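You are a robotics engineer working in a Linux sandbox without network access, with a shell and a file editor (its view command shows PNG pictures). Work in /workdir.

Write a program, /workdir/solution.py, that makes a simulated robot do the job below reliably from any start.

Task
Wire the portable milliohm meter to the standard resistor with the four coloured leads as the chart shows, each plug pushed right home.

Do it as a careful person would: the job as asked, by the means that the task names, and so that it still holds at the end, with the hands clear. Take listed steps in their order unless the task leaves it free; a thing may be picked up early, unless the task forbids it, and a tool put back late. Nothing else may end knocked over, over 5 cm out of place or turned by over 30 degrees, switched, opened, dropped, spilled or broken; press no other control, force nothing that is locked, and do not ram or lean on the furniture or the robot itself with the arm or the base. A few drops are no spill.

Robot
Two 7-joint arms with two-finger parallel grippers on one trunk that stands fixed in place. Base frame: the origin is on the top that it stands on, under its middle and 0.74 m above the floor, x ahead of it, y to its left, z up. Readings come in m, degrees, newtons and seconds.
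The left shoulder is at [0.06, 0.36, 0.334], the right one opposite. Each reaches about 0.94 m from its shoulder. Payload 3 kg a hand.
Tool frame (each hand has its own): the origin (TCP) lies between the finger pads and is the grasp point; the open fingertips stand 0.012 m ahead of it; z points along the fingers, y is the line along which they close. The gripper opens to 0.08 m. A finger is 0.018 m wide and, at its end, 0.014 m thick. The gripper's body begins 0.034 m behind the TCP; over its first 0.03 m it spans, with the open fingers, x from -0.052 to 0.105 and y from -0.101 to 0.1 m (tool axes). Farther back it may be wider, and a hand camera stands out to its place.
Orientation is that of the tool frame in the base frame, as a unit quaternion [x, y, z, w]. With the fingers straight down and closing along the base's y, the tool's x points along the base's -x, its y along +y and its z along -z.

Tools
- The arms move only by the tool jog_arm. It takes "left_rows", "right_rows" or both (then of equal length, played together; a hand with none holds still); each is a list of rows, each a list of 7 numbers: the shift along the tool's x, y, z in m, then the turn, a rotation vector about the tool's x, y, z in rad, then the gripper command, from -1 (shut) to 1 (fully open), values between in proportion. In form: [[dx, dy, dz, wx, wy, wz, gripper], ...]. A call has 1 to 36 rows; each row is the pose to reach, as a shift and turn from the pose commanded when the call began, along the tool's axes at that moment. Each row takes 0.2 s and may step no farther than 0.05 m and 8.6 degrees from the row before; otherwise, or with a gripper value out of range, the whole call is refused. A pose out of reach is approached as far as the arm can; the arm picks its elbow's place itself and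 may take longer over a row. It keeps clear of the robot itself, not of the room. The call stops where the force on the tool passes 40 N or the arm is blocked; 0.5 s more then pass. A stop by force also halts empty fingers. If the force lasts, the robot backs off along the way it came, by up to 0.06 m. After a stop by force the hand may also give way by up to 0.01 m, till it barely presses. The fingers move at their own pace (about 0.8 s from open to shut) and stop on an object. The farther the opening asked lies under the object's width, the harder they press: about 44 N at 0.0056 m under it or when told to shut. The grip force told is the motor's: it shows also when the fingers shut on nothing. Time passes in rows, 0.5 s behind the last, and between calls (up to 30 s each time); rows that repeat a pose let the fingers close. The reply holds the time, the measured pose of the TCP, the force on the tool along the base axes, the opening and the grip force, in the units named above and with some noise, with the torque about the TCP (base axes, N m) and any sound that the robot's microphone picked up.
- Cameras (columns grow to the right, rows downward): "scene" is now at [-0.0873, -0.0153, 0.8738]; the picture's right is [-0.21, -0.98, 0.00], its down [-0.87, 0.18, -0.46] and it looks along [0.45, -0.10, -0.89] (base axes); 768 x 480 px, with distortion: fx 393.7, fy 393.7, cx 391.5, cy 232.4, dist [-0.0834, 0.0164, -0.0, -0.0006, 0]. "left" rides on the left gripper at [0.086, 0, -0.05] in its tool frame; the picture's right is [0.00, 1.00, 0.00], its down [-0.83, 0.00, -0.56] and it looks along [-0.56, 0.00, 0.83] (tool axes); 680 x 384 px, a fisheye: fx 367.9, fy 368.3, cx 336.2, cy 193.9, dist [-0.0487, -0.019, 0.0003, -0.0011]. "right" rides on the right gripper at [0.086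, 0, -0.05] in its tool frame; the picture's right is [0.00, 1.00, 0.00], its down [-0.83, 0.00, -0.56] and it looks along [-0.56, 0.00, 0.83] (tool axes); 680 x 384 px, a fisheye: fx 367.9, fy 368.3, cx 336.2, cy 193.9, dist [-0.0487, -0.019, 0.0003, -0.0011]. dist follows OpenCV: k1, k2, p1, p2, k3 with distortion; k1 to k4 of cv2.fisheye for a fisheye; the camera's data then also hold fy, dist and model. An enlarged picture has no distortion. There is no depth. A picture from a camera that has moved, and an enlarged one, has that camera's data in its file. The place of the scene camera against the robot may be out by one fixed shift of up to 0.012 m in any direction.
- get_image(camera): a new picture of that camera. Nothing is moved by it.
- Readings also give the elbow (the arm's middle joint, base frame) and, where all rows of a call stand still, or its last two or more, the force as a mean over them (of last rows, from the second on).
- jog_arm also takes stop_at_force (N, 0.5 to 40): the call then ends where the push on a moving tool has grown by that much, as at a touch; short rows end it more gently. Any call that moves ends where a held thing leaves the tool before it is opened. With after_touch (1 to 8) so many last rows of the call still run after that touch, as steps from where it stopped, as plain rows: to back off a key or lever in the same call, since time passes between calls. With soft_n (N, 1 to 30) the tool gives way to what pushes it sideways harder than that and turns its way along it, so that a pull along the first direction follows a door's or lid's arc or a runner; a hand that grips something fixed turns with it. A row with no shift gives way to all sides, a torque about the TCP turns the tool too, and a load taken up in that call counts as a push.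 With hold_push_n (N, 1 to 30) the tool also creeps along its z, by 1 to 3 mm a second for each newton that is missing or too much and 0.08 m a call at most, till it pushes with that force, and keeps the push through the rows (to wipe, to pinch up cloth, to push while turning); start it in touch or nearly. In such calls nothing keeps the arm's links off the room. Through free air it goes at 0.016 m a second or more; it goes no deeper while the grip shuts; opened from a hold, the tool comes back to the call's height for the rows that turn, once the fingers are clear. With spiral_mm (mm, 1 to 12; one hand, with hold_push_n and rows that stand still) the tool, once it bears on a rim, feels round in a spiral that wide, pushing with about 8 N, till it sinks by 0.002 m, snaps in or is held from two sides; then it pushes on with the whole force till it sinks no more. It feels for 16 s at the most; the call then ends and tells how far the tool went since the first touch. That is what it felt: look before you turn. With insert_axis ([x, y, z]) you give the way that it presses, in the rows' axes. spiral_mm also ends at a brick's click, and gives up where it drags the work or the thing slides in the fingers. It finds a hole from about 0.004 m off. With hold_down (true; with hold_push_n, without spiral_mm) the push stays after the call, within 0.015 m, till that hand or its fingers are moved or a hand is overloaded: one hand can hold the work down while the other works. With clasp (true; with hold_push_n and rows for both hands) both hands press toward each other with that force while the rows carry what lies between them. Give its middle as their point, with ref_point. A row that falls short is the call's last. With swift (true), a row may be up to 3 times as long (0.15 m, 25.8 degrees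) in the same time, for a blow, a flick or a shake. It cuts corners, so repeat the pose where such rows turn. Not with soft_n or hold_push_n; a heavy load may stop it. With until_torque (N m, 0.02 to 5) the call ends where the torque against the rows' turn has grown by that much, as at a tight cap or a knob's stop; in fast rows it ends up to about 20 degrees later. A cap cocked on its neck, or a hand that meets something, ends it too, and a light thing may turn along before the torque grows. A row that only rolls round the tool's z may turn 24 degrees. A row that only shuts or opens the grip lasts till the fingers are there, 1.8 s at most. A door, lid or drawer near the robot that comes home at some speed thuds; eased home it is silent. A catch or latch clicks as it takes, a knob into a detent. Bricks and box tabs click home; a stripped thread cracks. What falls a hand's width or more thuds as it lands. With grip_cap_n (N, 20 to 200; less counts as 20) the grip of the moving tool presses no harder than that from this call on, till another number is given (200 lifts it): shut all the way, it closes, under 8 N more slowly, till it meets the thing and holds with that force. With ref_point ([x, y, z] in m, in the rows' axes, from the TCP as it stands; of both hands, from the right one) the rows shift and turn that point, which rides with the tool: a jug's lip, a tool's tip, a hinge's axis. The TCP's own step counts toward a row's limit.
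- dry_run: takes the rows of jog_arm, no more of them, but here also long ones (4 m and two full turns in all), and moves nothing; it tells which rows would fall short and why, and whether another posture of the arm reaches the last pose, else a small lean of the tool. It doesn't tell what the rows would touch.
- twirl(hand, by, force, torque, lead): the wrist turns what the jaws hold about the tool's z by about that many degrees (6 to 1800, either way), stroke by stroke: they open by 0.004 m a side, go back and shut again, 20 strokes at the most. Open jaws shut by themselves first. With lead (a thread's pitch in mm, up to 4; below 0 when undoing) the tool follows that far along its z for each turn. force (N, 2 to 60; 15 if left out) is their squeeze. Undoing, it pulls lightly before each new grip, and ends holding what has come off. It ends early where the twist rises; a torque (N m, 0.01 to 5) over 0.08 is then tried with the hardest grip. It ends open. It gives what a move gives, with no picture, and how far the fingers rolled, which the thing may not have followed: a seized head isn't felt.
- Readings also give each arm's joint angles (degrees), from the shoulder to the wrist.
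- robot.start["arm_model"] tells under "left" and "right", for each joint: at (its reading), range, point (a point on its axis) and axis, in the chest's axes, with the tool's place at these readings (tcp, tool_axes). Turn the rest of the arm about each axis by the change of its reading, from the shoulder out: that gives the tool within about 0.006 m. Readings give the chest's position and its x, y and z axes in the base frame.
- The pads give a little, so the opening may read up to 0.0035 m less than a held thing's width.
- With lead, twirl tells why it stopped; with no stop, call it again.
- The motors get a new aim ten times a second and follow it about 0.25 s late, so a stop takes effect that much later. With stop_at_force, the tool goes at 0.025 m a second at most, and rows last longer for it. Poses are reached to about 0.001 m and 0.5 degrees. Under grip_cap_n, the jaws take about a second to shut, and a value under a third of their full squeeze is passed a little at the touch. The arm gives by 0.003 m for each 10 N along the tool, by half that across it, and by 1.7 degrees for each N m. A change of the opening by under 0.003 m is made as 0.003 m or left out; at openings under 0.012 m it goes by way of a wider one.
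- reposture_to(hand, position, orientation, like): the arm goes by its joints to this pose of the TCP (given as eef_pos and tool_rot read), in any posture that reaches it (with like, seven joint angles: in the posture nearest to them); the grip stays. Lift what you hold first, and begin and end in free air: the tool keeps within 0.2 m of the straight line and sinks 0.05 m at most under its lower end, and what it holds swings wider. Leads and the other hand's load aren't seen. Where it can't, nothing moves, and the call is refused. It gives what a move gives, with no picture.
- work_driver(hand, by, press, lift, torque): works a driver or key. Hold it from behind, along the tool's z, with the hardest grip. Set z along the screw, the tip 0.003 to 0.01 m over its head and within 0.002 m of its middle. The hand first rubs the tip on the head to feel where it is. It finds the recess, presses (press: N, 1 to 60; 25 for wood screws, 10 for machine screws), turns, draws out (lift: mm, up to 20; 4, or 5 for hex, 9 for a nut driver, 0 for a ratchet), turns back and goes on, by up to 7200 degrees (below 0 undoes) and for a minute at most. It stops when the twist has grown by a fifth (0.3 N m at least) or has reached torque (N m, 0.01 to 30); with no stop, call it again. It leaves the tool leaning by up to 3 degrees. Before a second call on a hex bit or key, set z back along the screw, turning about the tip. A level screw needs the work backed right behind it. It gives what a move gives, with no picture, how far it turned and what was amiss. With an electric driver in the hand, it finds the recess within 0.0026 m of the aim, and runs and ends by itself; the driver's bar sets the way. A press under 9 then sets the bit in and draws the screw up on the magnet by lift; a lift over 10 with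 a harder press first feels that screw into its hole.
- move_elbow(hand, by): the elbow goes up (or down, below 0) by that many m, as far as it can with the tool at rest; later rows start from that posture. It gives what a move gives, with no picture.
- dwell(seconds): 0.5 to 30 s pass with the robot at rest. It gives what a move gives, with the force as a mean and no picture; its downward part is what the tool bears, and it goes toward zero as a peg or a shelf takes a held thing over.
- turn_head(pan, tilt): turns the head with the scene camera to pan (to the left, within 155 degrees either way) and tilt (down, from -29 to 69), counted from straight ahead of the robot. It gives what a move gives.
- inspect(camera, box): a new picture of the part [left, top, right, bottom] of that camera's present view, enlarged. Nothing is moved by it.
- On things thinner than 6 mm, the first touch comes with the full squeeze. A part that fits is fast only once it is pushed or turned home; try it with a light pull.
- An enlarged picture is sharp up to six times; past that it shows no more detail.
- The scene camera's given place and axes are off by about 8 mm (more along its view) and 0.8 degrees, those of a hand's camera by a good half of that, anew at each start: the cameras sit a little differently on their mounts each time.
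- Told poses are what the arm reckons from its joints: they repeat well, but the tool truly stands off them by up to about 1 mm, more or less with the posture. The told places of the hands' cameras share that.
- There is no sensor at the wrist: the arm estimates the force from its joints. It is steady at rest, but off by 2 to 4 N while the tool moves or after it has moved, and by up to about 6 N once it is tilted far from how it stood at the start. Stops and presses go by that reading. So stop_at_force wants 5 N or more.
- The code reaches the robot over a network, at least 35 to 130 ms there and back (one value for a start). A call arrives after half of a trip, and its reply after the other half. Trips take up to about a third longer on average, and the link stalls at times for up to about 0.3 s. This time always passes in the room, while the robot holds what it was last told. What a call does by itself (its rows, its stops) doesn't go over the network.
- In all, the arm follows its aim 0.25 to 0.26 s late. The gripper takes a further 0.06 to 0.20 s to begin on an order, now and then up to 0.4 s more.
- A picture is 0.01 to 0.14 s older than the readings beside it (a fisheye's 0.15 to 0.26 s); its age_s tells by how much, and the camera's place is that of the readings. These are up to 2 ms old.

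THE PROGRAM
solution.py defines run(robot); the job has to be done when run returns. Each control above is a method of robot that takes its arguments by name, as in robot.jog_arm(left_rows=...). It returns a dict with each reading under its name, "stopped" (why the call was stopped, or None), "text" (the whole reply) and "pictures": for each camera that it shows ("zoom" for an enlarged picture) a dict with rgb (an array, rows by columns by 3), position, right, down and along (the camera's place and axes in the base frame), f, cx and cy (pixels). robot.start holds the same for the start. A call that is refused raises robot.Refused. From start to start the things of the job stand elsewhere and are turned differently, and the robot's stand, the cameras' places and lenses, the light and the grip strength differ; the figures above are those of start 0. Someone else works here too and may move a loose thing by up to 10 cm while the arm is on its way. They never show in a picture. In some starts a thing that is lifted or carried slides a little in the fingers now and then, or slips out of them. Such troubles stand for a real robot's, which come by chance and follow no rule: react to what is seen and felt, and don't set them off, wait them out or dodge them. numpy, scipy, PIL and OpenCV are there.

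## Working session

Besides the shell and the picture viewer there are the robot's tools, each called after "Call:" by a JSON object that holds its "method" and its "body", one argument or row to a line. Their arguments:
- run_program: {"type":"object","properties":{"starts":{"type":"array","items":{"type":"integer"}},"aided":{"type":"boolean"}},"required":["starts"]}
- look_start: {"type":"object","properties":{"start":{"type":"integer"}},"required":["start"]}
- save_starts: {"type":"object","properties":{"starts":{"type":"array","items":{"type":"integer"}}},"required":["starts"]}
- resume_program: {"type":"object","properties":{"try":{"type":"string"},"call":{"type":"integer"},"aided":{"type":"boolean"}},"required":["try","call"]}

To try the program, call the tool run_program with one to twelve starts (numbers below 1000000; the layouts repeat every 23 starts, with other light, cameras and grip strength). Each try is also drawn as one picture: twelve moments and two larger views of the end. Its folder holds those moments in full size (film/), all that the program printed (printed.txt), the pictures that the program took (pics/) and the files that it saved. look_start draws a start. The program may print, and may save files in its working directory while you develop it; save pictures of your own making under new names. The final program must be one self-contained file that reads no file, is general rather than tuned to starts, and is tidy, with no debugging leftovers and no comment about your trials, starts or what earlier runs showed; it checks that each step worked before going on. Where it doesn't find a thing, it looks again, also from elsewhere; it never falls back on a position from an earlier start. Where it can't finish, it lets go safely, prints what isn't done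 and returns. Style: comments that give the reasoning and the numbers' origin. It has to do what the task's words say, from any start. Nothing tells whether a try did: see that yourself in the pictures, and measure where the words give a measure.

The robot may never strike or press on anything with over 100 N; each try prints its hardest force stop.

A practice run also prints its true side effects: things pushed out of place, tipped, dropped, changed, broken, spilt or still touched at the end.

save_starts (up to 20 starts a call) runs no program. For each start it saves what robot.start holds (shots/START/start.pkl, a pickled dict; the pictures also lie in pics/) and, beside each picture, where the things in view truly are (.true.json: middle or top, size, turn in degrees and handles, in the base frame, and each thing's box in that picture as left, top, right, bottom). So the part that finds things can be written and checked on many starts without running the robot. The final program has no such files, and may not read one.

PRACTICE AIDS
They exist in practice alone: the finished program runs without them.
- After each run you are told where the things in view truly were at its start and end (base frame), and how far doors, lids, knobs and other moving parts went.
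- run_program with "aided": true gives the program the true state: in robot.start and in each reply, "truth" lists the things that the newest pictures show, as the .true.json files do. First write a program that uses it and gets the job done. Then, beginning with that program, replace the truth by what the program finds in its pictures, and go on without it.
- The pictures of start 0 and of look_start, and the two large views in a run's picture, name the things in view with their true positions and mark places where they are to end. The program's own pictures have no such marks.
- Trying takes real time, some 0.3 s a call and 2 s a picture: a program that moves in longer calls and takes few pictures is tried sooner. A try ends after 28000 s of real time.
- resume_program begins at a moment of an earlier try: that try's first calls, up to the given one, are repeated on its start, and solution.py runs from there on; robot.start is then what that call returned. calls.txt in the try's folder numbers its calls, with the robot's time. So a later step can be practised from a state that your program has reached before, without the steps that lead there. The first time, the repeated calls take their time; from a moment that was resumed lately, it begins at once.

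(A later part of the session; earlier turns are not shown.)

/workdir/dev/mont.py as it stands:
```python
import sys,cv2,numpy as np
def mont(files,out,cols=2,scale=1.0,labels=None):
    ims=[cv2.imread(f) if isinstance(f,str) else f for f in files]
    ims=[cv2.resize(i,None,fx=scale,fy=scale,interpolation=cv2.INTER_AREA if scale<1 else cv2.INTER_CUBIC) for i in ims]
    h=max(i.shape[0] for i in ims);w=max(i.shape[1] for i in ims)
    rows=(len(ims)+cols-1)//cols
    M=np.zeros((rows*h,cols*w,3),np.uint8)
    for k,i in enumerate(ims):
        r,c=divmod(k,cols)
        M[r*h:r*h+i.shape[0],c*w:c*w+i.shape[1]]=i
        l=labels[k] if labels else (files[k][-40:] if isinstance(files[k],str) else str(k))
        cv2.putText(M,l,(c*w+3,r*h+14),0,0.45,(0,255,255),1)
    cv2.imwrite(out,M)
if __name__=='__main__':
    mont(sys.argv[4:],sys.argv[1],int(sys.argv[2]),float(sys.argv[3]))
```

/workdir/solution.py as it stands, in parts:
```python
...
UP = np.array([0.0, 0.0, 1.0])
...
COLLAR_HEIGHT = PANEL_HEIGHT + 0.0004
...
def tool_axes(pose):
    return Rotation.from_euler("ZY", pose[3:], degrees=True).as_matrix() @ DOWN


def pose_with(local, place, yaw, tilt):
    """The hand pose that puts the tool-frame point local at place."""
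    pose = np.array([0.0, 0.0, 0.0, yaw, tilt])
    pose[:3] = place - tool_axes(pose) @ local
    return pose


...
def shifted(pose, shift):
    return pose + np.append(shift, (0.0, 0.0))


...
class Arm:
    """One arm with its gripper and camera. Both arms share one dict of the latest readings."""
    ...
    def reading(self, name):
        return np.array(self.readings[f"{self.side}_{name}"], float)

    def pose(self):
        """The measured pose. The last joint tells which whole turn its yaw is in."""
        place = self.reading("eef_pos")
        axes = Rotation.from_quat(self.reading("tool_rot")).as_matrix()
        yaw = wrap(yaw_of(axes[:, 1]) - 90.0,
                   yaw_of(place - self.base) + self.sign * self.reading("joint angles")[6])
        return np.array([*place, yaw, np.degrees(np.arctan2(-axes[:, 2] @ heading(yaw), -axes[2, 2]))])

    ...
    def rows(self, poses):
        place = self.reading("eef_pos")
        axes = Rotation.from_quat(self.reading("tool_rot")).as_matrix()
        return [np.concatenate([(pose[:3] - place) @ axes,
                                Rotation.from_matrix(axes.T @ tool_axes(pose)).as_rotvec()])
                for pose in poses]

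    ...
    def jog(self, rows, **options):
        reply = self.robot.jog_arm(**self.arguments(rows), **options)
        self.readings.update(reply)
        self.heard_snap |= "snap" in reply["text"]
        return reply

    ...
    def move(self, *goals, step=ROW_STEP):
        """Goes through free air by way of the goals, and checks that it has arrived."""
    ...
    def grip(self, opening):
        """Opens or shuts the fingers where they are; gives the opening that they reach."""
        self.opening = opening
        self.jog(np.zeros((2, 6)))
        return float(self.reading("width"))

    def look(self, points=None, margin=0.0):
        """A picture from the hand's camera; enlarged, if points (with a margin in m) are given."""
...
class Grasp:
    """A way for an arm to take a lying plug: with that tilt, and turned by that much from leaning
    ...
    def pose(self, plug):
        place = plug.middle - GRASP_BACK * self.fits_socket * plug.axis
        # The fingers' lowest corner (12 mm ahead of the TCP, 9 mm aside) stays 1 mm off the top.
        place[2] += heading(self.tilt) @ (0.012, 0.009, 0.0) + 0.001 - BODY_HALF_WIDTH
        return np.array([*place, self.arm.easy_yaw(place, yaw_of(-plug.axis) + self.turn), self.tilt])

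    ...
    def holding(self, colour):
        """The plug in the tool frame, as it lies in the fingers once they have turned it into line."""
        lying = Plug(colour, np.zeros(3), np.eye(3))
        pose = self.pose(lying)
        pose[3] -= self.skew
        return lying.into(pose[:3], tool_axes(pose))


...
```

```bash
cd /workdir && grep -A6 "^#328 " runs/013_start0/printed.txt | cut -c1-170; grep -E " 53[0-9]\.[0-9] s" runs/013_start0/calls.txt; grep " 466.3 s" runs/013_start13/calls.txt; grep " 371.9 s" runs/013_start21/calls.txt
cat src/*.py | grep -v '^\s*#@' > solution.py && cat >> solution.py <<'EOF'

def run(robot):
    readings=dict(robot.start)
    robot.start['arm_model']={'left':{'point':[[0.06,0.36,0]]},'right':{'point':[[0.06,-0.36,0]]}}
    robot.start['pictures']={h:robot.get_image(camera=h)['pictures'][h] for h in ('left','right')}
    side,oth=('left','right') if readings['left_width']<0.015 else ('right','left')
    a=Arm(robot,readings,side); a.opening=0.0
    def show():
        r=robot.get_image(camera=oth); r2=robot.get_image(camera=side)
        ts=[t for t in r['truth']+r2['truth'] if 'banana' in t['name'] and np.linalg.norm(t['centre']-a.pose()[:3])<0.035]
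        print([(t['name'][:14],t['centre'],t['yaw'],t.get('tilt')) for t in ts[:1]+[t for t in r['truth'] if t['name'].startswith(('portable','standard'))]])
        return np.array(ts[0]['centre']) if ts else None
    def say(r): print(r[side+'_eef_pos'],r[side+'_contact_force'],r[side+'_width'],[l for l in r['text'].split('\n') if l.startswith('heard')],r['stopped'])
    c=show(); sock=np.array([c[0],c[1],COLLAR_HEIGHT]); yaw=a.pose()[3]
    a.grip(0.02)
    tip=Grasp(a,0.0,58.0).holding(None).tip
    P=lambda turn: pose_with(tip,sock-0.013*UP,yaw+turn,-32.0)
    print(P(0),a.pose())
    a.move(P(0),step=0.003); a.grip(0.0); show()
    down=(-UP@tool_axes(a.pose())).tolist()
    for k in range(3):
        here=a.pose(); local=(sock-here[:3])@tool_axes(here)
        turns=[0]*5+[7,14,21,14,7,0,-7,-14,-21,-14,-7,0,0,0]
        say(a.jog(a.rows([pose_with(local,sock,here[3]+t,here[4]) for t in turns]),hold_push_n=25,insert_axis=down)); show()
    a.jog(a.rows([shifted(a.pose(), 0.00021 * max(a.reading("contact_force")[2] - 3.0, 0.0) * UP)]))
    a.grip(0.022); show(); p=a.pose()
    a.move(shifted(p,-0.04*tool_axes(p)[:,2])); a.look(sock+0.02*UP,0.03)
    print(' '*3000)
EOF
```

```text
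#328 push_home/jog_ t=530.3 w=1107 r 7 {'stop_at_force': 12.0} [0.2881, -0.0177, 0.0994] F [-0.6, 1.3, -0.8] w 0.0112 q [61, 21, -16, 131, 37, 69, -162] ["stopped in row 
#329 press/jog_ t=532.0 w=1118 r 6 {'hold_push_n': 30.0} [0.2891, -0.0171, 0.0976] F [-7.2, -2.1, 28.9] w 0.0112 q [61, 21, -16, 131, 37, 70, -162] ['heard: snap']
#330 press/jog_ t=533.8 w=1129 r 6 {'hold_push_n': 30.0} [0.289, -0.0169, 0.0963] F [-6.0, -1.4, 29.0] w 0.0112 q [61, 21, -16, 131, 37, 69, -162] 
#331 press/jog_ t=535.5 w=1139 r 6 {'hold_push_n': 30.0} [0.2891, -0.0169, 0.0963] F [-6.2, -1.4, 29.7] w 0.0112 q [61, 21, -16, 131, 37, 70, -162] 
#332 press/jog_ t=536.3 w=1143 r 1  [0.2889, -0.017, 0.0978] F [-3.0, 0.9, 16.1] w 0.0112 q [61, 21, -16, 131, 37, 69, -162] 
HOME z 0.0978
#333 let_go/jog_ t=538.2 w=1153 r 2  [0.289, -0.017, 0.0988] F [1.1, 0.5, -1.5] w 0.0223 q [61, 21, -16, 131, 37, 69, -162] 
340 530.3 s jog_arm
341 532.0 s jog_arm
342 533.8 s jog_arm
343 535.5 s jog_arm
344 536.3 s jog_arm
345 538.2 s jog_arm
344 466.3 s jog_arm
290 371.9 s jog_arm
```

Call:
{"method": "resume_program", "body": {
  "try": "013_start0",
  "call": 344,
  "aided": true
}}

```text
start 0: the program ran to its end; ended at 558 s after 24 calls; force stops 1, the hardest at 43 N; side effects: none; picture: runs/018_start0/film.png
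truly, at the start (base frame, m): yellow test lead middle [0.48, 0.479, 0.003]; yellow banana plug middle [0.392, 0.461, 0.006], turned -111.0 degrees; yellow banana plug middle [0.378, 0.423, 0.006], turned -111.0 degrees; red test lead middle [0.447, 0.361, 0.003]; red banana plug middle [0.299, 0.368, 0.006], turned -96.0 degrees; red banana plug middle [0.295, 0.328, 0.006], turned -96.0 degrees; black test lead middle [0.298, -0.448, 0.003]; black banana plug middle [0.143, -0.44, 0.006], turned -86.0 degrees; black banana plug middle [0.146, -0.48, 0.006], turned -86.0 degrees; green test lead middle [0.267, -0.596, 0.003]; green banana plug middle [0.131, -0.523, 0.006], turned -111.0 degrees; green banana plug middle [0.116, -0.56, 0.006], turned -111.0 degrees; wiring chart middle [0.639, 0.0, 0.133], turned -90.0 degrees; portable milliohm meter middle [0.317, 0.05, 0.04], turned -90.0 degrees; notebook middle [0.635, 0.405, 0.007], turned 2.0 degrees; four-wire kit board middle [0.372, -0.04, 0.006], turned -90.0 degrees
truly, at the end (base frame, m): yellow test lead middle [0.323, -0.007, 0.089]; yellow banana plug middle [0.283, 0.073, 0.075], turned 91.0 degrees; yellow banana plug middle [0.289, -0.12, 0.075], turned -90.0 degrees; red test lead middle [0.449, 0.362, 0.003]; red banana plug middle [0.305, 0.367, 0.006], turned -97.0 degrees; black test lead middle [0.253, -0.114, 0.099]; black banana plug middle [0.283, -0.017, 0.075], turned -90.0 degrees; black banana plug middle [0.348, -0.2, 0.075], turned 88.0 degrees; green test lead middle [0.217, -0.088, 0.093]; green banana plug middle [0.283, 0.028, 0.075], turned -88.0 degrees; green banana plug middle [0.29, -0.2, 0.075], turned 86.0 degrees; portable milliohm meter middle [0.318, 0.05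, 0.04], turned -90.0 degrees; four-wire kit board middle [0.373, -0.04, 0.006], turned -90.0 degrees; standard resistor middle [0.318, -0.16, 0.04], turned -90.0 degrees; wiring chart middle [0.639, 0.0, 0.133], turned -90.0 degrees; notebook middle [0.635, 0.405, 0.007], turned 2.0 degrees
```

Call:
{"method": "resume_program", "body": {
  "try": "013_start13",
  "call": 344,
  "aided": true
}}

```text
start 13: the program ran to its end; ended at 488 s after 24 calls; force stops 0; side effects: none; picture: runs/019_start13/film.png
truly, at the start (base frame, m): yellow test lead middle [0.324, 0.391, 0.003]; yellow banana plug middle [0.186, 0.436, 0.006], turned -117.0 degrees; yellow banana plug middle [0.168, 0.401, 0.006], turned -117.0 degrees; red test lead middle [0.45, 0.352, 0.003]; red banana plug middle [0.315, 0.364, 0.006], turned -112.0 degrees; red banana plug middle [0.3, 0.326, 0.006], turned -112.0 degrees; black test lead middle [0.492, -0.541, 0.003]; black banana plug middle [0.372, -0.436, 0.006], turned -125.0 degrees; black banana plug middle [0.357, -0.474, 0.006], turned -120.0 degrees; green test lead middle [0.463, -0.564, 0.004]; green banana plug middle [0.315, -0.516, 0.006], turned -102.0 degrees; green banana plug middle [0.309, -0.555, 0.006], turned -102.0 degrees; wiring chart middle [0.642, 0.058, 0.133], turned -89.0 degrees; notebook middle [0.635, 0.405, 0.007], turned 2.0 degrees; standard resistor middle [0.317, -0.16, 0.04], turned -90.0 degrees; portable milliohm meter middle [0.317, 0.05, 0.04], turned -90.0 degrees
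truly, at the end (base frame, m): yellow test lead middle [0.219, -0.027, 0.072]; yellow banana plug middle [0.283, 0.072, 0.075], turned 87.0 degrees; yellow banana plug middle [0.29, -0.121, 0.075], turned -90.0 degrees; red test lead middle [0.29, 0.147, 0.072]; red banana plug middle [0.283, 0.117, 0.075], turned 90.0 degrees; red banana plug middle [0.33, 0.323, 0.008], turned 134.0 degrees; black test lead middle [0.252, -0.115, 0.094]; black banana plug middle [0.283, -0.018, 0.075], turned -89.0 degrees; black banana plug middle [0.347, -0.2, 0.075], turned 89.0 degrees; green test lead middle [0.226, -0.089, 0.076]; green banana plug middle [0.282, 0.027, 0.075], turned 3.0 degrees; green banana plug middle [0.29, -0.201, 0.075], turned 88.0 degrees; portable milliohm meter middle [0.318, 0.049, 0.04], turned -90.0 degrees; four-wire kit board middle [0.372, -0.04, 0.006], turned -90.0 degrees; standard resistor middle [0.318, -0.161, 0.04], turned -90.0 degrees; wiring chart middle [0.642, 0.058, 0.133], turned -89.0 degrees
```

Call:
{"method": "resume_program", "body": {
  "try": "013_start21",
  "call": 290,
  "aided": true
}}

```text
start 21: the program ran to its end; ended at 390 s after 24 calls; force stops 1, the hardest at 40 N; side effects: none; picture: runs/020_start21/film.png
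truly, at the start (base frame, m): yellow test lead middle [0.251, 0.188, 0.003]; yellow banana plug middle [0.106, 0.241, 0.006], turned -103.0 degrees; yellow banana plug middle [0.097, 0.202, 0.006], turned -103.0 degrees; red test lead middle [0.328, 0.291, 0.003]; red banana plug middle [0.184, 0.234, 0.007], turned -61.0 degrees; red banana plug middle [0.202, 0.199, 0.006], turned -61.0 degrees; black test lead middle [0.346, -0.614, 0.003]; black banana plug middle [0.204, -0.547, 0.006], turned -104.0 degrees; black banana plug middle [0.195, -0.588, 0.006], turned -106.0 degrees; green test lead middle [0.219, -0.59, 0.003]; green banana plug middle [0.068, -0.629, 0.006], turned -68.0 degrees; green banana plug middle [0.084, -0.666, 0.006], turned -68.0 degrees; wiring chart middle [0.589, -0.15, 0.133], turned -90.0 degrees; portable milliohm meter middle [0.267, -0.1, 0.04], turned -90.0 degrees; four-wire kit board middle [0.322, -0.19, 0.006], turned -90.0 degrees; notebook middle [0.585, 0.255, 0.007], turned 2.0 degrees
truly, at the end (base frame, m): yellow test lead middle [0.185, -0.194, 0.078]; yellow banana plug middle [0.239, -0.27, 0.075], turned 88.0 degrees; yellow banana plug middle [0.232, -0.077, 0.075], turned 94.0 degrees; red test lead middle [0.41, 0.3, 0.003]; red banana plug middle [0.313, 0.173, 0.006], turned -31.0 degrees; red banana plug middle [0.382, 0.146, 0.006], turned -18.0 degrees; black test lead middle [0.423, -0.447, 0.004]; black banana plug middle [0.274, -0.429, 0.006], turned -108.0 degrees; black banana plug middle [0.282, -0.501, 0.006], turned -58.0 degrees; green test lead middle [0.236, -0.197, 0.096]; green banana plug middle [0.232, -0.122, 0.078], turned -178.0 degrees; green banana plug middle [0.239, -0.35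, 0.075], turned 92.0 degrees; portable milliohm meter middle [0.267, -0.1, 0.04], turned -90.0 degrees; four-wire kit board middle [0.322, -0.19, 0.006], turned -90.0 degrees; standard resistor middle [0.267, -0.31, 0.04], turned -90.0 degrees; wiring chart middle [0.589, -0.15, 0.133], turned -90.0 degrees
truly, parts that move: tumble drum turns from 0 (shut) to 360 (open) degrees: 0 at the start, 0 to 0 on the way, 0 at the end
```

```bash
cd /workdir && cat runs/018*/printed.txt runs/019*/printed.txt runs/020*/printed.txt | cut -c1-230; ls runs/018*/pics; python3 dev/mont.py /tmp/m.png 3 0.6 runs/018*/pics/*zoom.png runs/019*/pics/*zoom.png runs/020*/pics/*zoom.png
```

```text
[('black banana p', [0.283, -0.017, 0.077], -89.0, 1), ('portable milli', [0.317, 0.05, 0.04], -90.0, 0), ('standard resis', [0.317, -0.16, 0.04], -90.0, 0)]
[ 2.91991285e-01 -1.69432462e-02  9.74000000e-02  1.80361651e+02
 -3.20000000e+01] [ 2.89100000e-01 -1.69000000e-02  9.89000000e-02  1.80361806e+02
 -4.36878878e+01]
[('black banana p', [0.282, -0.018, 0.078], -89.0, 1), ('portable milli', [0.317, 0.05, 0.04], -90.0, 0), ('standard resis', [0.317, -0.16, 0.04], -90.0, 0)]
[0.2929, -0.0174, 0.089] [-5.6, -3.1, 22.8] 0.0112 [] None
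[('black banana p', [0.283, -0.017, 0.075], -89.0, 0), ('portable milli', [0.318, 0.05, 0.04], -90.0, 0), ('standard resis', [0.317, -0.16, 0.04], -90.0, 0)]
[0.293, -0.0173, 0.089] [-7.0, -2.8, 26.3] 0.0112 [] None
[('black banana p', [0.283, -0.017, 0.075], -89.0, 0), ('portable milli', [0.318, 0.05, 0.04], -90.0, 0), ('standard resis', [0.318, -0.16, 0.04], -90.0, 0)]
[0.293, -0.0173, 0.089] [-6.2, -2.7, 26.2] 0.0112 [] None
[('black banana p', [0.283, -0.017, 0.075], -90.0, 0), ('portable milli', [0.318, 0.05, 0.04], -90.0, 0), ('standard resis', [0.318, -0.16, 0.04], -90.0, 0)]
[('black banana p', [0.283, -0.017, 0.075], -90.0, 0), ('portable milli', [0.318, 0.05, 0.04], -90.0, 0), ('standard resis', [0.318, -0.16, 0.04], -90.0, 0)]
                                                                                                                                                                                                                                      
[('red banana plu', [0.283, 0.117, 0.077], 90.0, 1), ('portable milli', [0.317, 0.05, 0.04], -90.0, 0), ('standard resis', [0.317, -0.16, 0.04], -90.0, 0)]
[ 2.91991375e-01  1.16960005e-01  9.74000000e-02 -1.80254858e+02
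 -3.20000000e+01] [ 2.92600000e-01  1.16500000e-01  9.69000000e-02 -1.80254795e+02
 -4.08572984e+01]
[('red banana plu', [0.283, 0.117, 0.077], 90.0, 1), ('portable milli', [0.317, 0.05, 0.04], -90.0, 0), ('standard resis', [0.317, -0.16, 0.04], -90.0, 0)]
[0.2916, 0.1164, 0.0933] [-3.6, 1.0, 23.7] 0.0112 ['heard: snap'] None
[('red banana plu', [0.283, 0.117, 0.077], 90.0, 2), ('portable milli', [0.317, 0.05, 0.04], -90.0, 0), ('standard resis', [0.317, -0.16, 0.04], -90.0, 0)]
[0.2914, 0.1167, 0.0917] [-4.4, 3.6, 24.8] 0.0112 [] None
[('red banana plu', [0.283, 0.117, 0.075], 89.0, 2), ('portable milli', [0.318, 0.049, 0.04], -90.0, 0), ('standard resis', [0.317, -0.161, 0.04], -90.0, 0)]
[0.2914, 0.1169, 0.0901] [-3.5, 4.1, 23.8] 0.0119 [] None
[('red banana plu', [0.283, 0.117, 0.075], 89.0, 2), ('portable milli', [0.318, 0.049, 0.04], -90.0, 0), ('standard resis', [0.318, -0.161, 0.04], -90.0, 0)]
[('red banana plu', [0.283, 0.117, 0.075], 90.0, 1), ('portable milli', [0.318, 0.049, 0.04], -90.0, 0), ('standard resis', [0.318, -0.161, 0.04], -90.0, 0)]
                                                                                                                                                                                                                                      
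[('green banana p', [0.233, -0.122, 0.077], -180.0, 1), ('portable milli', [0.267, -0.1, 0.04], -90.0, 0), ('standard resis', [0.267, -0.31, 0.04], -90.0, 0)]
[ 2.41991423e-01 -1.21972763e-01  9.74000000e-02  1.80173563e+02
 -3.20000000e+01] [ 2.42800000e-01 -1.22000000e-01  9.75000000e-02  1.80173563e+02
 -4.15813190e+01]
[('green banana p', [0.232, -0.122, 0.078], -180.0, 1), ('portable milli', [0.267, -0.1, 0.04], -90.0, 0), ('standard resis', [0.267, -0.31, 0.04], -90.0, 0)]
[0.2425, -0.1214, 0.094] [-3.3, -6.4, 27.5] 0.0114 [] None
[('green banana p', [0.233, -0.122, 0.077], -180.0, 2), ('portable milli', [0.267, -0.1, 0.04], -90.0, 0), ('standard resis', [0.267, -0.31, 0.04], -90.0, 0)]
[0.2432, -0.1216, 0.0908] [-2.8, -5.9, 26.5] 0.0114 ['heard: snap'] None
[('green banana p', [0.233, -0.122, 0.075], -180.0, 2), ('portable milli', [0.267, -0.1, 0.04], -90.0, 0), ('standard resis', [0.267, -0.31, 0.04], -90.0, 0)]
[0.2429, -0.1212, 0.0911] [1.1, -1.5, 1.0] 0.0114 [] stopped in row 7 (right hand): the force on the tool passed its limit at 40 N (the readings are from after the stop); the commanded pose is now the measured one
[('green banana p', [0.232, -0.122, 0.078], -178.0, 1), ('portable milli', [0.267, -0.1, 0.04], -90.0, 0), ('standard resis', [0.267, -0.31, 0.04], -90.0, 0)]
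[('green banana p', [0.232, -0.122, 0.078], -178.0, 1), ('portable milli', [0.267, -0.1, 0.04], -90.0, 0), ('standard resis', [0.267, -0.31, 0.04], -90.0, 0)]
                                                                                                                                                                                                                                      
391_left.json
391_left.png
392_right.json
392_right.png
393_left.json
393_left.png
394_right.json
394_right.png
398_left.json
398_left.png
399_right.json
399_right.png
401_left.json
401_left.png
402_right.json
402_right.png
404_left.json
404_left.png
405_right.json
405_right.png
407_left.json
407_left.png
408_right.json
408_right.png
411_left.json
411_left.png
412_right.json
412_right.png
414_zoom.json
414_zoom.png
```

View /tmp/m.png

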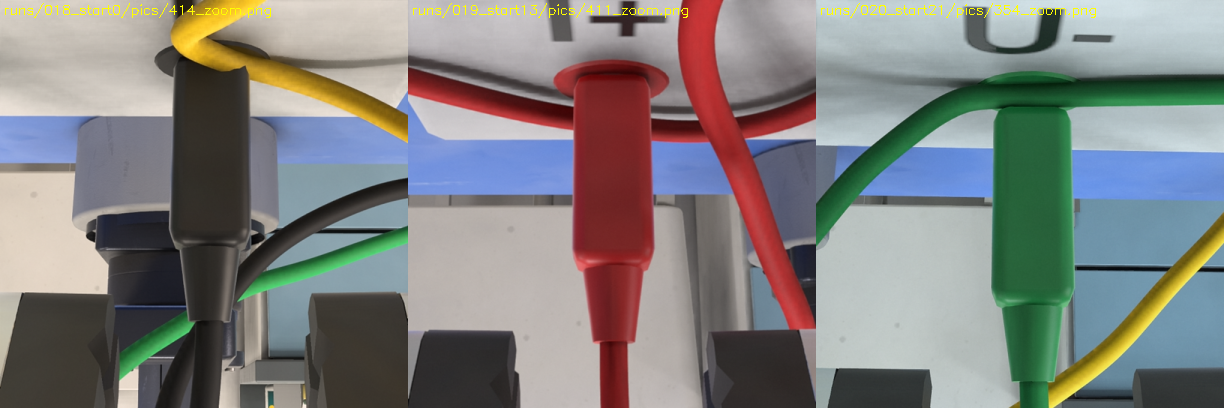

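```bash
cd /workdir && wc -l src/* && cat dev/mk.sh && cat dev/wrap.py && cat src/10_geometry.py
```

```text
  112 src/10_geometry.py
  133 src/20_sockets.py
  214 src/30_plugs.py
  205 src/40_arms.py
   92 src/50_bench.py
   65 src/55_grasps.py
  463 src/60_job.py
 1284 total
#!/bin/bash
# usage: mk.sh [extra files]; builds the practice solution.  mk.sh final: the clean one
cd /workdir
if [ "$1" = final ]; then cat src/[0-9]*.py | grep -v '^ *#@' > solution.py
else cat src/[0-9]*.py "$@" dev/wrap.py | sed 's/^\( *\)#@ /\1/' > solution.py; fi
python3 -m py_compile solution.py && wc -l solution.py


# ======================= practice-only wrapper =======================
import pickle, time, traceback, os, sys
np.set_printoptions(precision=4, suppress=True, linewidth=220)
class Spy:
    def __init__(s, robot):
        s.r = robot; s.start = robot.start; s.Refused = robot.Refused; s.n = 0; s.t0 = time.time()
        s.truth = robot.start.get('truth'); s.state = {k: v for k, v in robot.start.items() if k not in ('pictures', 'truth')}
    def __getattr__(s, name):
        def call(**k):
            f = sys._getframe(1); tag = ''
            while f is not None and not tag:
                if isinstance(f.f_locals.get('self'), Job): tag = f.f_code.co_name
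                f = f.f_back
            t = time.time()
            try: r = getattr(s.r, name)(**k)
            except s.Refused as e:
                s.n += 0; print('REFUSED', name, tag, str(e)[:200], {a: b for a, b in k.items() if 'rows' not in a}); raise
            s.n += 1
            if 'left_eef_pos' in r: s.state.update({a: b for a, b in r.items() if a not in ('pictures', 'truth')})
            head = '#%d %s/%s t=%s w=%.0f' % (s.n, tag, name[:4], s.state.get('t'), time.time() - s.t0)
            if name in ('jog_arm', 'reposture_to'):
                for h in ('left', 'right'):
                    if h + '_rows' in k or k.get('hand') == h:
                        ex = [l[:150] for l in r['text'].split('\n') if l.startswith(('heard', 'the ', 'stopped')) or 'short' in l]
                        print(head, h[0], len(k.get(h + '_rows', [])), {a: b for a, b in k.items() if a.endswith(('force', '_n', 'mm'))} or '', r[h + '_eef_pos'], 'F', r[h + '_contact_force'], 'w', r[h + '_width'], 'q', [round(v) for v in r[h + '_joint angles']], ex or '')
            elif name == 'dry_run':
                print(head, r['text'][:160].replace('\n', ' | '))
            elif name in ('get_image', 'inspect'):
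                s.truth = r.get('truth')
                p = dict(list(r['pictures'].values())[0])
                f = 'x%03d_%s_%s' % (s.n, k['camera'], tag)
                cv2.imwrite(f + '.png', p['rgb'][:, :, ::-1])
                p.pop('rgb')
                arm = ARMS.get(k['camera']); b = JOBS[0].bench if JOBS else None
                pickle.dump(dict(pic=p, truth=s.truth, state=dict(s.state), mount=arm.mount if arm else np.zeros(6), mounts={h: a.mount for h, a in ARMS.items()}, bench=dict(vars(b)) if b else None), open(f + '.pkl', 'wb'))
                print(head, f)
                if s.truth and NOW and tag not in ('calibrate', 'find_kit'):
                    print('      T', ' | '.join('%s %d %d' % (t['centre'], wrap(t['yaw'] + 90), t['tilt']) for t in s.truth if t['name'].startswith(NOW[0] + ' ban')))
            else:
                print(head, r.get('stopped'))
            return r
        return call
ARMS = {}; JOBS = []; NOW = []
def _hook(cls, name, before=None, after=None):
    old = getattr(cls, name)
    def new(me, *a, **k):
        if before: before(me, *a)
        out = old(me, *a, **k)
        if after: after(me, *a)
        return out
    setattr(cls, name, new)
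_hook(Arm, '__init__', after=lambda me, *a: ARMS.__setitem__(me.side, me))
_hook(Job, '__init__', after=lambda me, *a: JOBS.append(me))
_hook(Job, 'connect', before=lambda me, colour, *a: NOW.insert(0, colour))
_run = run
def run(robot):
    global SPY
    SPY = Spy(robot)
    try:
        _run(SPY)
    except Exception:
        print(traceback.format_exc())
    print('WALL %.0f SIM %s' % (time.time() - SPY.t0, SPY.state.get('t'))); print(' ' * 3000)
import itertools

import cv2
import numpy as np
from scipy.optimize import least_squares
from scipy.spatial.transform import Rotation

UP = np.array([0.0, 0.0, 1.0])

# The chart: lead colour -> (socket of the meter, socket of the resistor).
CHART = {"red": ("I+", "C1"), "yellow": ("U+", "P1"), "green": ("U-", "P2"), "black": ("I-", "C2")}

# Sizes of the parts (m), measured in enlarged pictures. A panel's frame has its origin in the
# panel's middle, x toward the top of its lettering and y to the reader's left.
PANEL_HEIGHT = 0.068
BOARD_HEIGHT = 0.012
PANEL_HALF = {"meter": (0.070, 0.105), "resistor": (0.070, 0.075)}
SOCKETS = {
    "I+": ("meter", "red", (-0.035, 0.0675)),
    "U+": ("meter", "yellow", (-0.035, 0.0225)),
    "U-": ("meter", "green", (-0.035, -0.0225)),
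    "I-": ("meter", "black", (-0.035, -0.0675)),
    "C1": ("resistor", "brass", (0.030, 0.040)),
    "P1": ("resistor", "brass", (-0.028, 0.040)),
    "C2": ("resistor", "brass", (0.030, -0.040)),
    "P2": ("resistor", "brass", (-0.028, -0.040)),
}
COLLAR_RADIUS = 0.0093
COLLAR_HEIGHT = PANEL_HEIGHT + 0.0004


# ---------------------------------------------------------------------------- geometry

def unit(vector):
    vector = np.asarray(vector, float)
    return vector / np.linalg.norm(vector, axis=-1, keepdims=True)


def heading(yaw):
    """The level unit vector of a direction given in degrees from x toward y."""
    yaw = np.radians(yaw)
    return np.stack([np.cos(yaw), np.sin(yaw), np.zeros_like(yaw)], -1)


def yaw_of(vector):
    return float(np.degrees(np.arctan2(vector[1], vector[0])))


def wrap(angle, middle=0.0):
    return (angle - middle + 180.0) % 360.0 - 180.0 + middle


def turn2d(yaw):
    cos, sin, _ = heading(yaw)
    return np.array([[cos, -sin], [sin, cos]])


def on_panel(pose, local, height=COLLAR_HEIGHT):
    """Base-frame points of panel-frame points, for a panel at pose (x, y, yaw)."""
    flat = np.asarray(local) @ turn2d(pose[2]).T + pose[:2]
    return np.concatenate([flat, np.full(flat.shape[:-1] + (1,), height)], -1)


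def ramp(value, low, high):
    return np.clip((value - low) / (high - low), 0.0, 1.0)


def level_grid(middle, half, step, height, yaw=0.0):
    """A raster of points on a level plane: rows run along its x, columns along its y."""
    along_x, along_y = (np.arange(-round(h / step), round(h / step) + 1) * step for h in half)
    local = np.stack(np.meshgrid(along_x, along_y, indexing="ij"), -1)
    return on_panel(np.array([middle[0], middle[1], yaw]), local, height).astype(np.float32)


class View:
    """A picture with its camera. mount is that camera's error (shift, turn) in its own axes."""

    def __init__(self, picture, mount=np.zeros(6)):
        self.picture, self.mount = picture, mount
        self.rgb = np.asarray(picture["rgb"], np.float32)
        told = np.column_stack([picture["right"], picture["down"], picture["along"]])
        self.origin = np.asarray(picture["position"]) + told @ mount[:3]
        self.axes = told @ Rotation.from_rotvec(mount[3:]).as_matrix()
        self.focal = np.array([picture["f"], picture.get("fy", picture["f"])])
        self.centre = np.array([picture["cx"], picture["cy"]])
        self.size = np.array(self.rgb.shape[1::-1])
        self.colours = {}

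    def project(self, points):
        local = (np.asarray(points) - self.origin) @ self.axes
        flat = local[..., :2] / np.maximum(local[..., 2:], 1e-4)
        model, dist = self.picture.get("model"), self.picture.get("dist")
        if dist is not None:
            radius = np.maximum(np.hypot(flat[..., :1], flat[..., 1:]), 1e-9)
            if model == "fisheye":
                angle = np.arctan(radius)
                flat = flat * (angle / radius * np.polyval([*dist[::-1], 1.0], angle * angle))
            else:
                # The tangential terms come to less than a pixel.
                flat = flat * np.polyval([dist[4], dist[1], dist[0], 1.0], radius * radius)
        return flat * self.focal + self.centre

    def shows(self, points, margin=2):
        pixels = self.project(points)
        return np.all((pixels > margin) & (pixels < self.size - 1 - margin), -1)

    def sample(self, points, image=None):
        """The picture's (or image's) values at base-frame points; 0 outside the picture."""
        image = self.rgb if image is None else image
        pixels = np.clip(self.project(points), -9, 9999).astype(np.float32)
        values = cv2.remap(image, pixels.reshape(len(pixels), -1, 2), None, cv2.INTER_LINEAR)
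        return values.reshape(pixels.shape[:-1] + image.shape[2:])
```

```bash
cd /workdir && cat src/20_sockets.py
```

```text
# ---------------------------------------------------------------------------- sockets

SPOKES = heading(np.arange(0.0, 360.0, 7.5))


def peak_offset(profiles):
    """Sub-sample place of each row's maximum, by a parabola through its three top values."""
    rows = np.arange(len(profiles))
    top = np.clip(profiles.argmax(1), 1, profiles.shape[1] - 2)
    before, at, after = (profiles[rows, top + k] for k in (-1, 0, 1))
    return top + np.clip(0.5 * (before - after) / np.minimum(before - 2 * at + after, -1e-9), -1, 1)


def fit_collar(view, guess):
    """Fits a circle to a collar's outer edge. Gives its middle and the share of the edge seen."""
    step = 0.0002
    radii = COLLAR_RADIUS + np.arange(-12, 13) * step
    middle = np.array([guess[0], guess[1], COLLAR_HEIGHT])
    for _ in range(2):
        colours = view.sample(middle + SPOKES[:, None] * radii[:, None])
        contrast = unit(np.median(colours[:, -1] - colours[:, 0], 0) + 1e-6)
        edge = (peak_offset(np.gradient(colours @ contrast, axis=1)) - 12) * step
        terms = np.column_stack([SPOKES[:, :2], np.ones(len(SPOKES))])
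        weight = np.ones(len(SPOKES))
        for _ in range(6):
            fit = np.linalg.lstsq(terms * weight[:, None], edge * weight, rcond=None)[0]
            miss = np.abs(edge - terms @ fit)
            weight = 1.0 / (1.0 + (miss / 0.0004) ** 2)
        middle[:2] += fit[:2]
    return middle, float(np.mean(miss < 0.0005)) * (abs(fit[2]) < 0.001)


def collar_kind(ring, panel):
    """Names a collar from its colour against that of the panel round it."""
    red, green, blue = ring / (panel + 1.0)
    if red + green > 2.7 or (red > 1.25 * blue and green > 1.1 * blue and blue > 0.85):
        return "brass"
    if red > 1.3 * green:
        return "red"
    if green > 1.15 * red:
        return "green"
    return "yellow" if green > 1.15 * blue else "black"


def find_collars(view, middle, half):
    """All free socket collars within a level window, as (middle, kind)."""
    step = 0.001
    grid = level_grid(middle, half, step, COLLAR_HEIGHT)
    plan = view.sample(grid)
    radius = np.hypot(*np.mgrid[-14:15, -14:15]) * step
    zones = []
    # A collar is an even ring from 5 to 9.3 mm, on an even panel, round a middle of another colour.
    for inner, outer in ((0.0, 0.004), (0.006, 0.0083), (0.0108, 0.0128)):
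        kernel = ((radius >= inner) & (radius <= outer)).astype(np.float32)
        kernel /= kernel.sum()
        mean = cv2.filter2D(plan, -1, kernel)
        zones.append((mean, (cv2.filter2D(plan * plan, -1, kernel) - mean * mean).sum(2)))
    (core, _), (ring, ring_spread), (panel, panel_spread) = zones
    contrast = np.minimum(((ring - panel) ** 2).sum(2), 6.0 * ((ring - core) ** 2).sum(2))
    score = contrast / (ring_spread + panel_spread + 100.0)
    collars = []
    for row, col in np.argwhere((score > 1.2) & (score == cv2.dilate(score, np.ones((15, 15))))):
        place, seen = fit_collar(view, grid[row, col])
        if seen > 0.7:
            collars.append((place, collar_kind(ring[row, col], panel[row, col])))
    return collars


def is_bare(view, place):
    """Whether the collar at place shows neither plug nor cord: it is of one colour all round, and
    so is the panel next to it. Shadows come to 0.18 at most, a black plug on brass to 0.36."""
    radii = np.add.outer((0.007, 0.0115), (-0.0006, 0.0, 0.0006))
    rings = np.log(view.sample(place + np.multiply.outer(radii, SPOKES)).mean(1) + 15.0)
    odd = rings - np.median(rings, 1, keepdims=True)
    shade = odd.mean(2, keepdims=True)
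    return np.sum(np.hypot(np.linalg.norm(odd - shade, axis=2), 0.5 * shade[..., 0]) > 0.25) < 3


def panel_poses(collars, names, yaw=0.0):
    """All poses of a panel that put these of its sockets on collars. A single one leaves the yaw as given."""
    layout = np.array([SOCKETS[name][2] for name in names])
    poses = []
    for (first, _), (last, _) in itertools.product(collars, repeat=2):
        if len(names) > 1:
            yaw = wrap(yaw_of(last - first) - yaw_of(layout[-1] - layout[0]))
        pose = np.array([*((first + last)[:2] - turn2d(yaw) @ (layout[0] + layout[-1])) / 2, yaw])
        nearest = [min(collars, key=lambda collar: np.linalg.norm(collar[0] - place))
                   for place in on_panel(pose, layout)]
        misses = np.linalg.norm([place for place, _ in nearest] - on_panel(pose, layout), axis=1)
        # Glare may bleach the colour of one collar in four.
        alike = np.mean([kind == SOCKETS[name][1] for (_, kind), name in zip(nearest, names)])
        if misses.max() < 0.005 and alike >= 0.75:
            poses.append(pose)
    return poses


def find_panel(view, collars, panel):
    """The pose of a panel all of whose four sockets are among the collars, or None."""
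    names = [name for name in SOCKETS if SOCKETS[name][0] == panel]

    def lettering(pose):
        # The resistor's sockets fit both ways round; each label stands 20 mm above its socket.
        labels = on_panel(pose, np.add([SOCKETS[name][2] for name in names], (0.020, 0.0)))
        return sum(view.sample(level_grid(label, (0.007, 0.010), 0.001, PANEL_HEIGHT, pose[2])).std()
                   for label in labels)

    return max(panel_poses(collars, names), key=lettering, default=None)


def calibrate(sightings, panels):
    """Solves for a hand camera's mounting error and the panels' poses from (picture, socket, pixel).

    The sockets stand still while the hand turns over them, so what seems to move is that error.
    """
    def unpack(values):
        return values[:6], dict(zip(panels, values[6:].reshape(-1, 3)))

    def misses(values):
        mount, poses = unpack(values)
        # Priors from the stated mounting errors (about 5 mm, more along the view, and half a
        # degree); a sighting is good to 0.5 mm, as the arm's own reckoning is.
        out = [mount[:3] / (0.0035, 0.0035, 0.006), mount[3:] / 0.006]
        for picture, names, pixels in sightings:
            view = View({**picture, "rgb": np.zeros((1, 1, 3))}, mount)
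            places = np.array([on_panel(poses[SOCKETS[n][0]], SOCKETS[n][2]) for n in names])
            metres = np.linalg.norm(places - view.origin, axis=1, keepdims=True) / view.focal
            out.append(((view.project(places) - pixels) * metres / 0.0005).ravel())
        return np.concatenate(out)

    start = np.concatenate([np.zeros(6), *panels.values()])
    return unpack(least_squares(misses, start, loss="soft_l1", f_scale=2.0, x_scale="jac").x)
```

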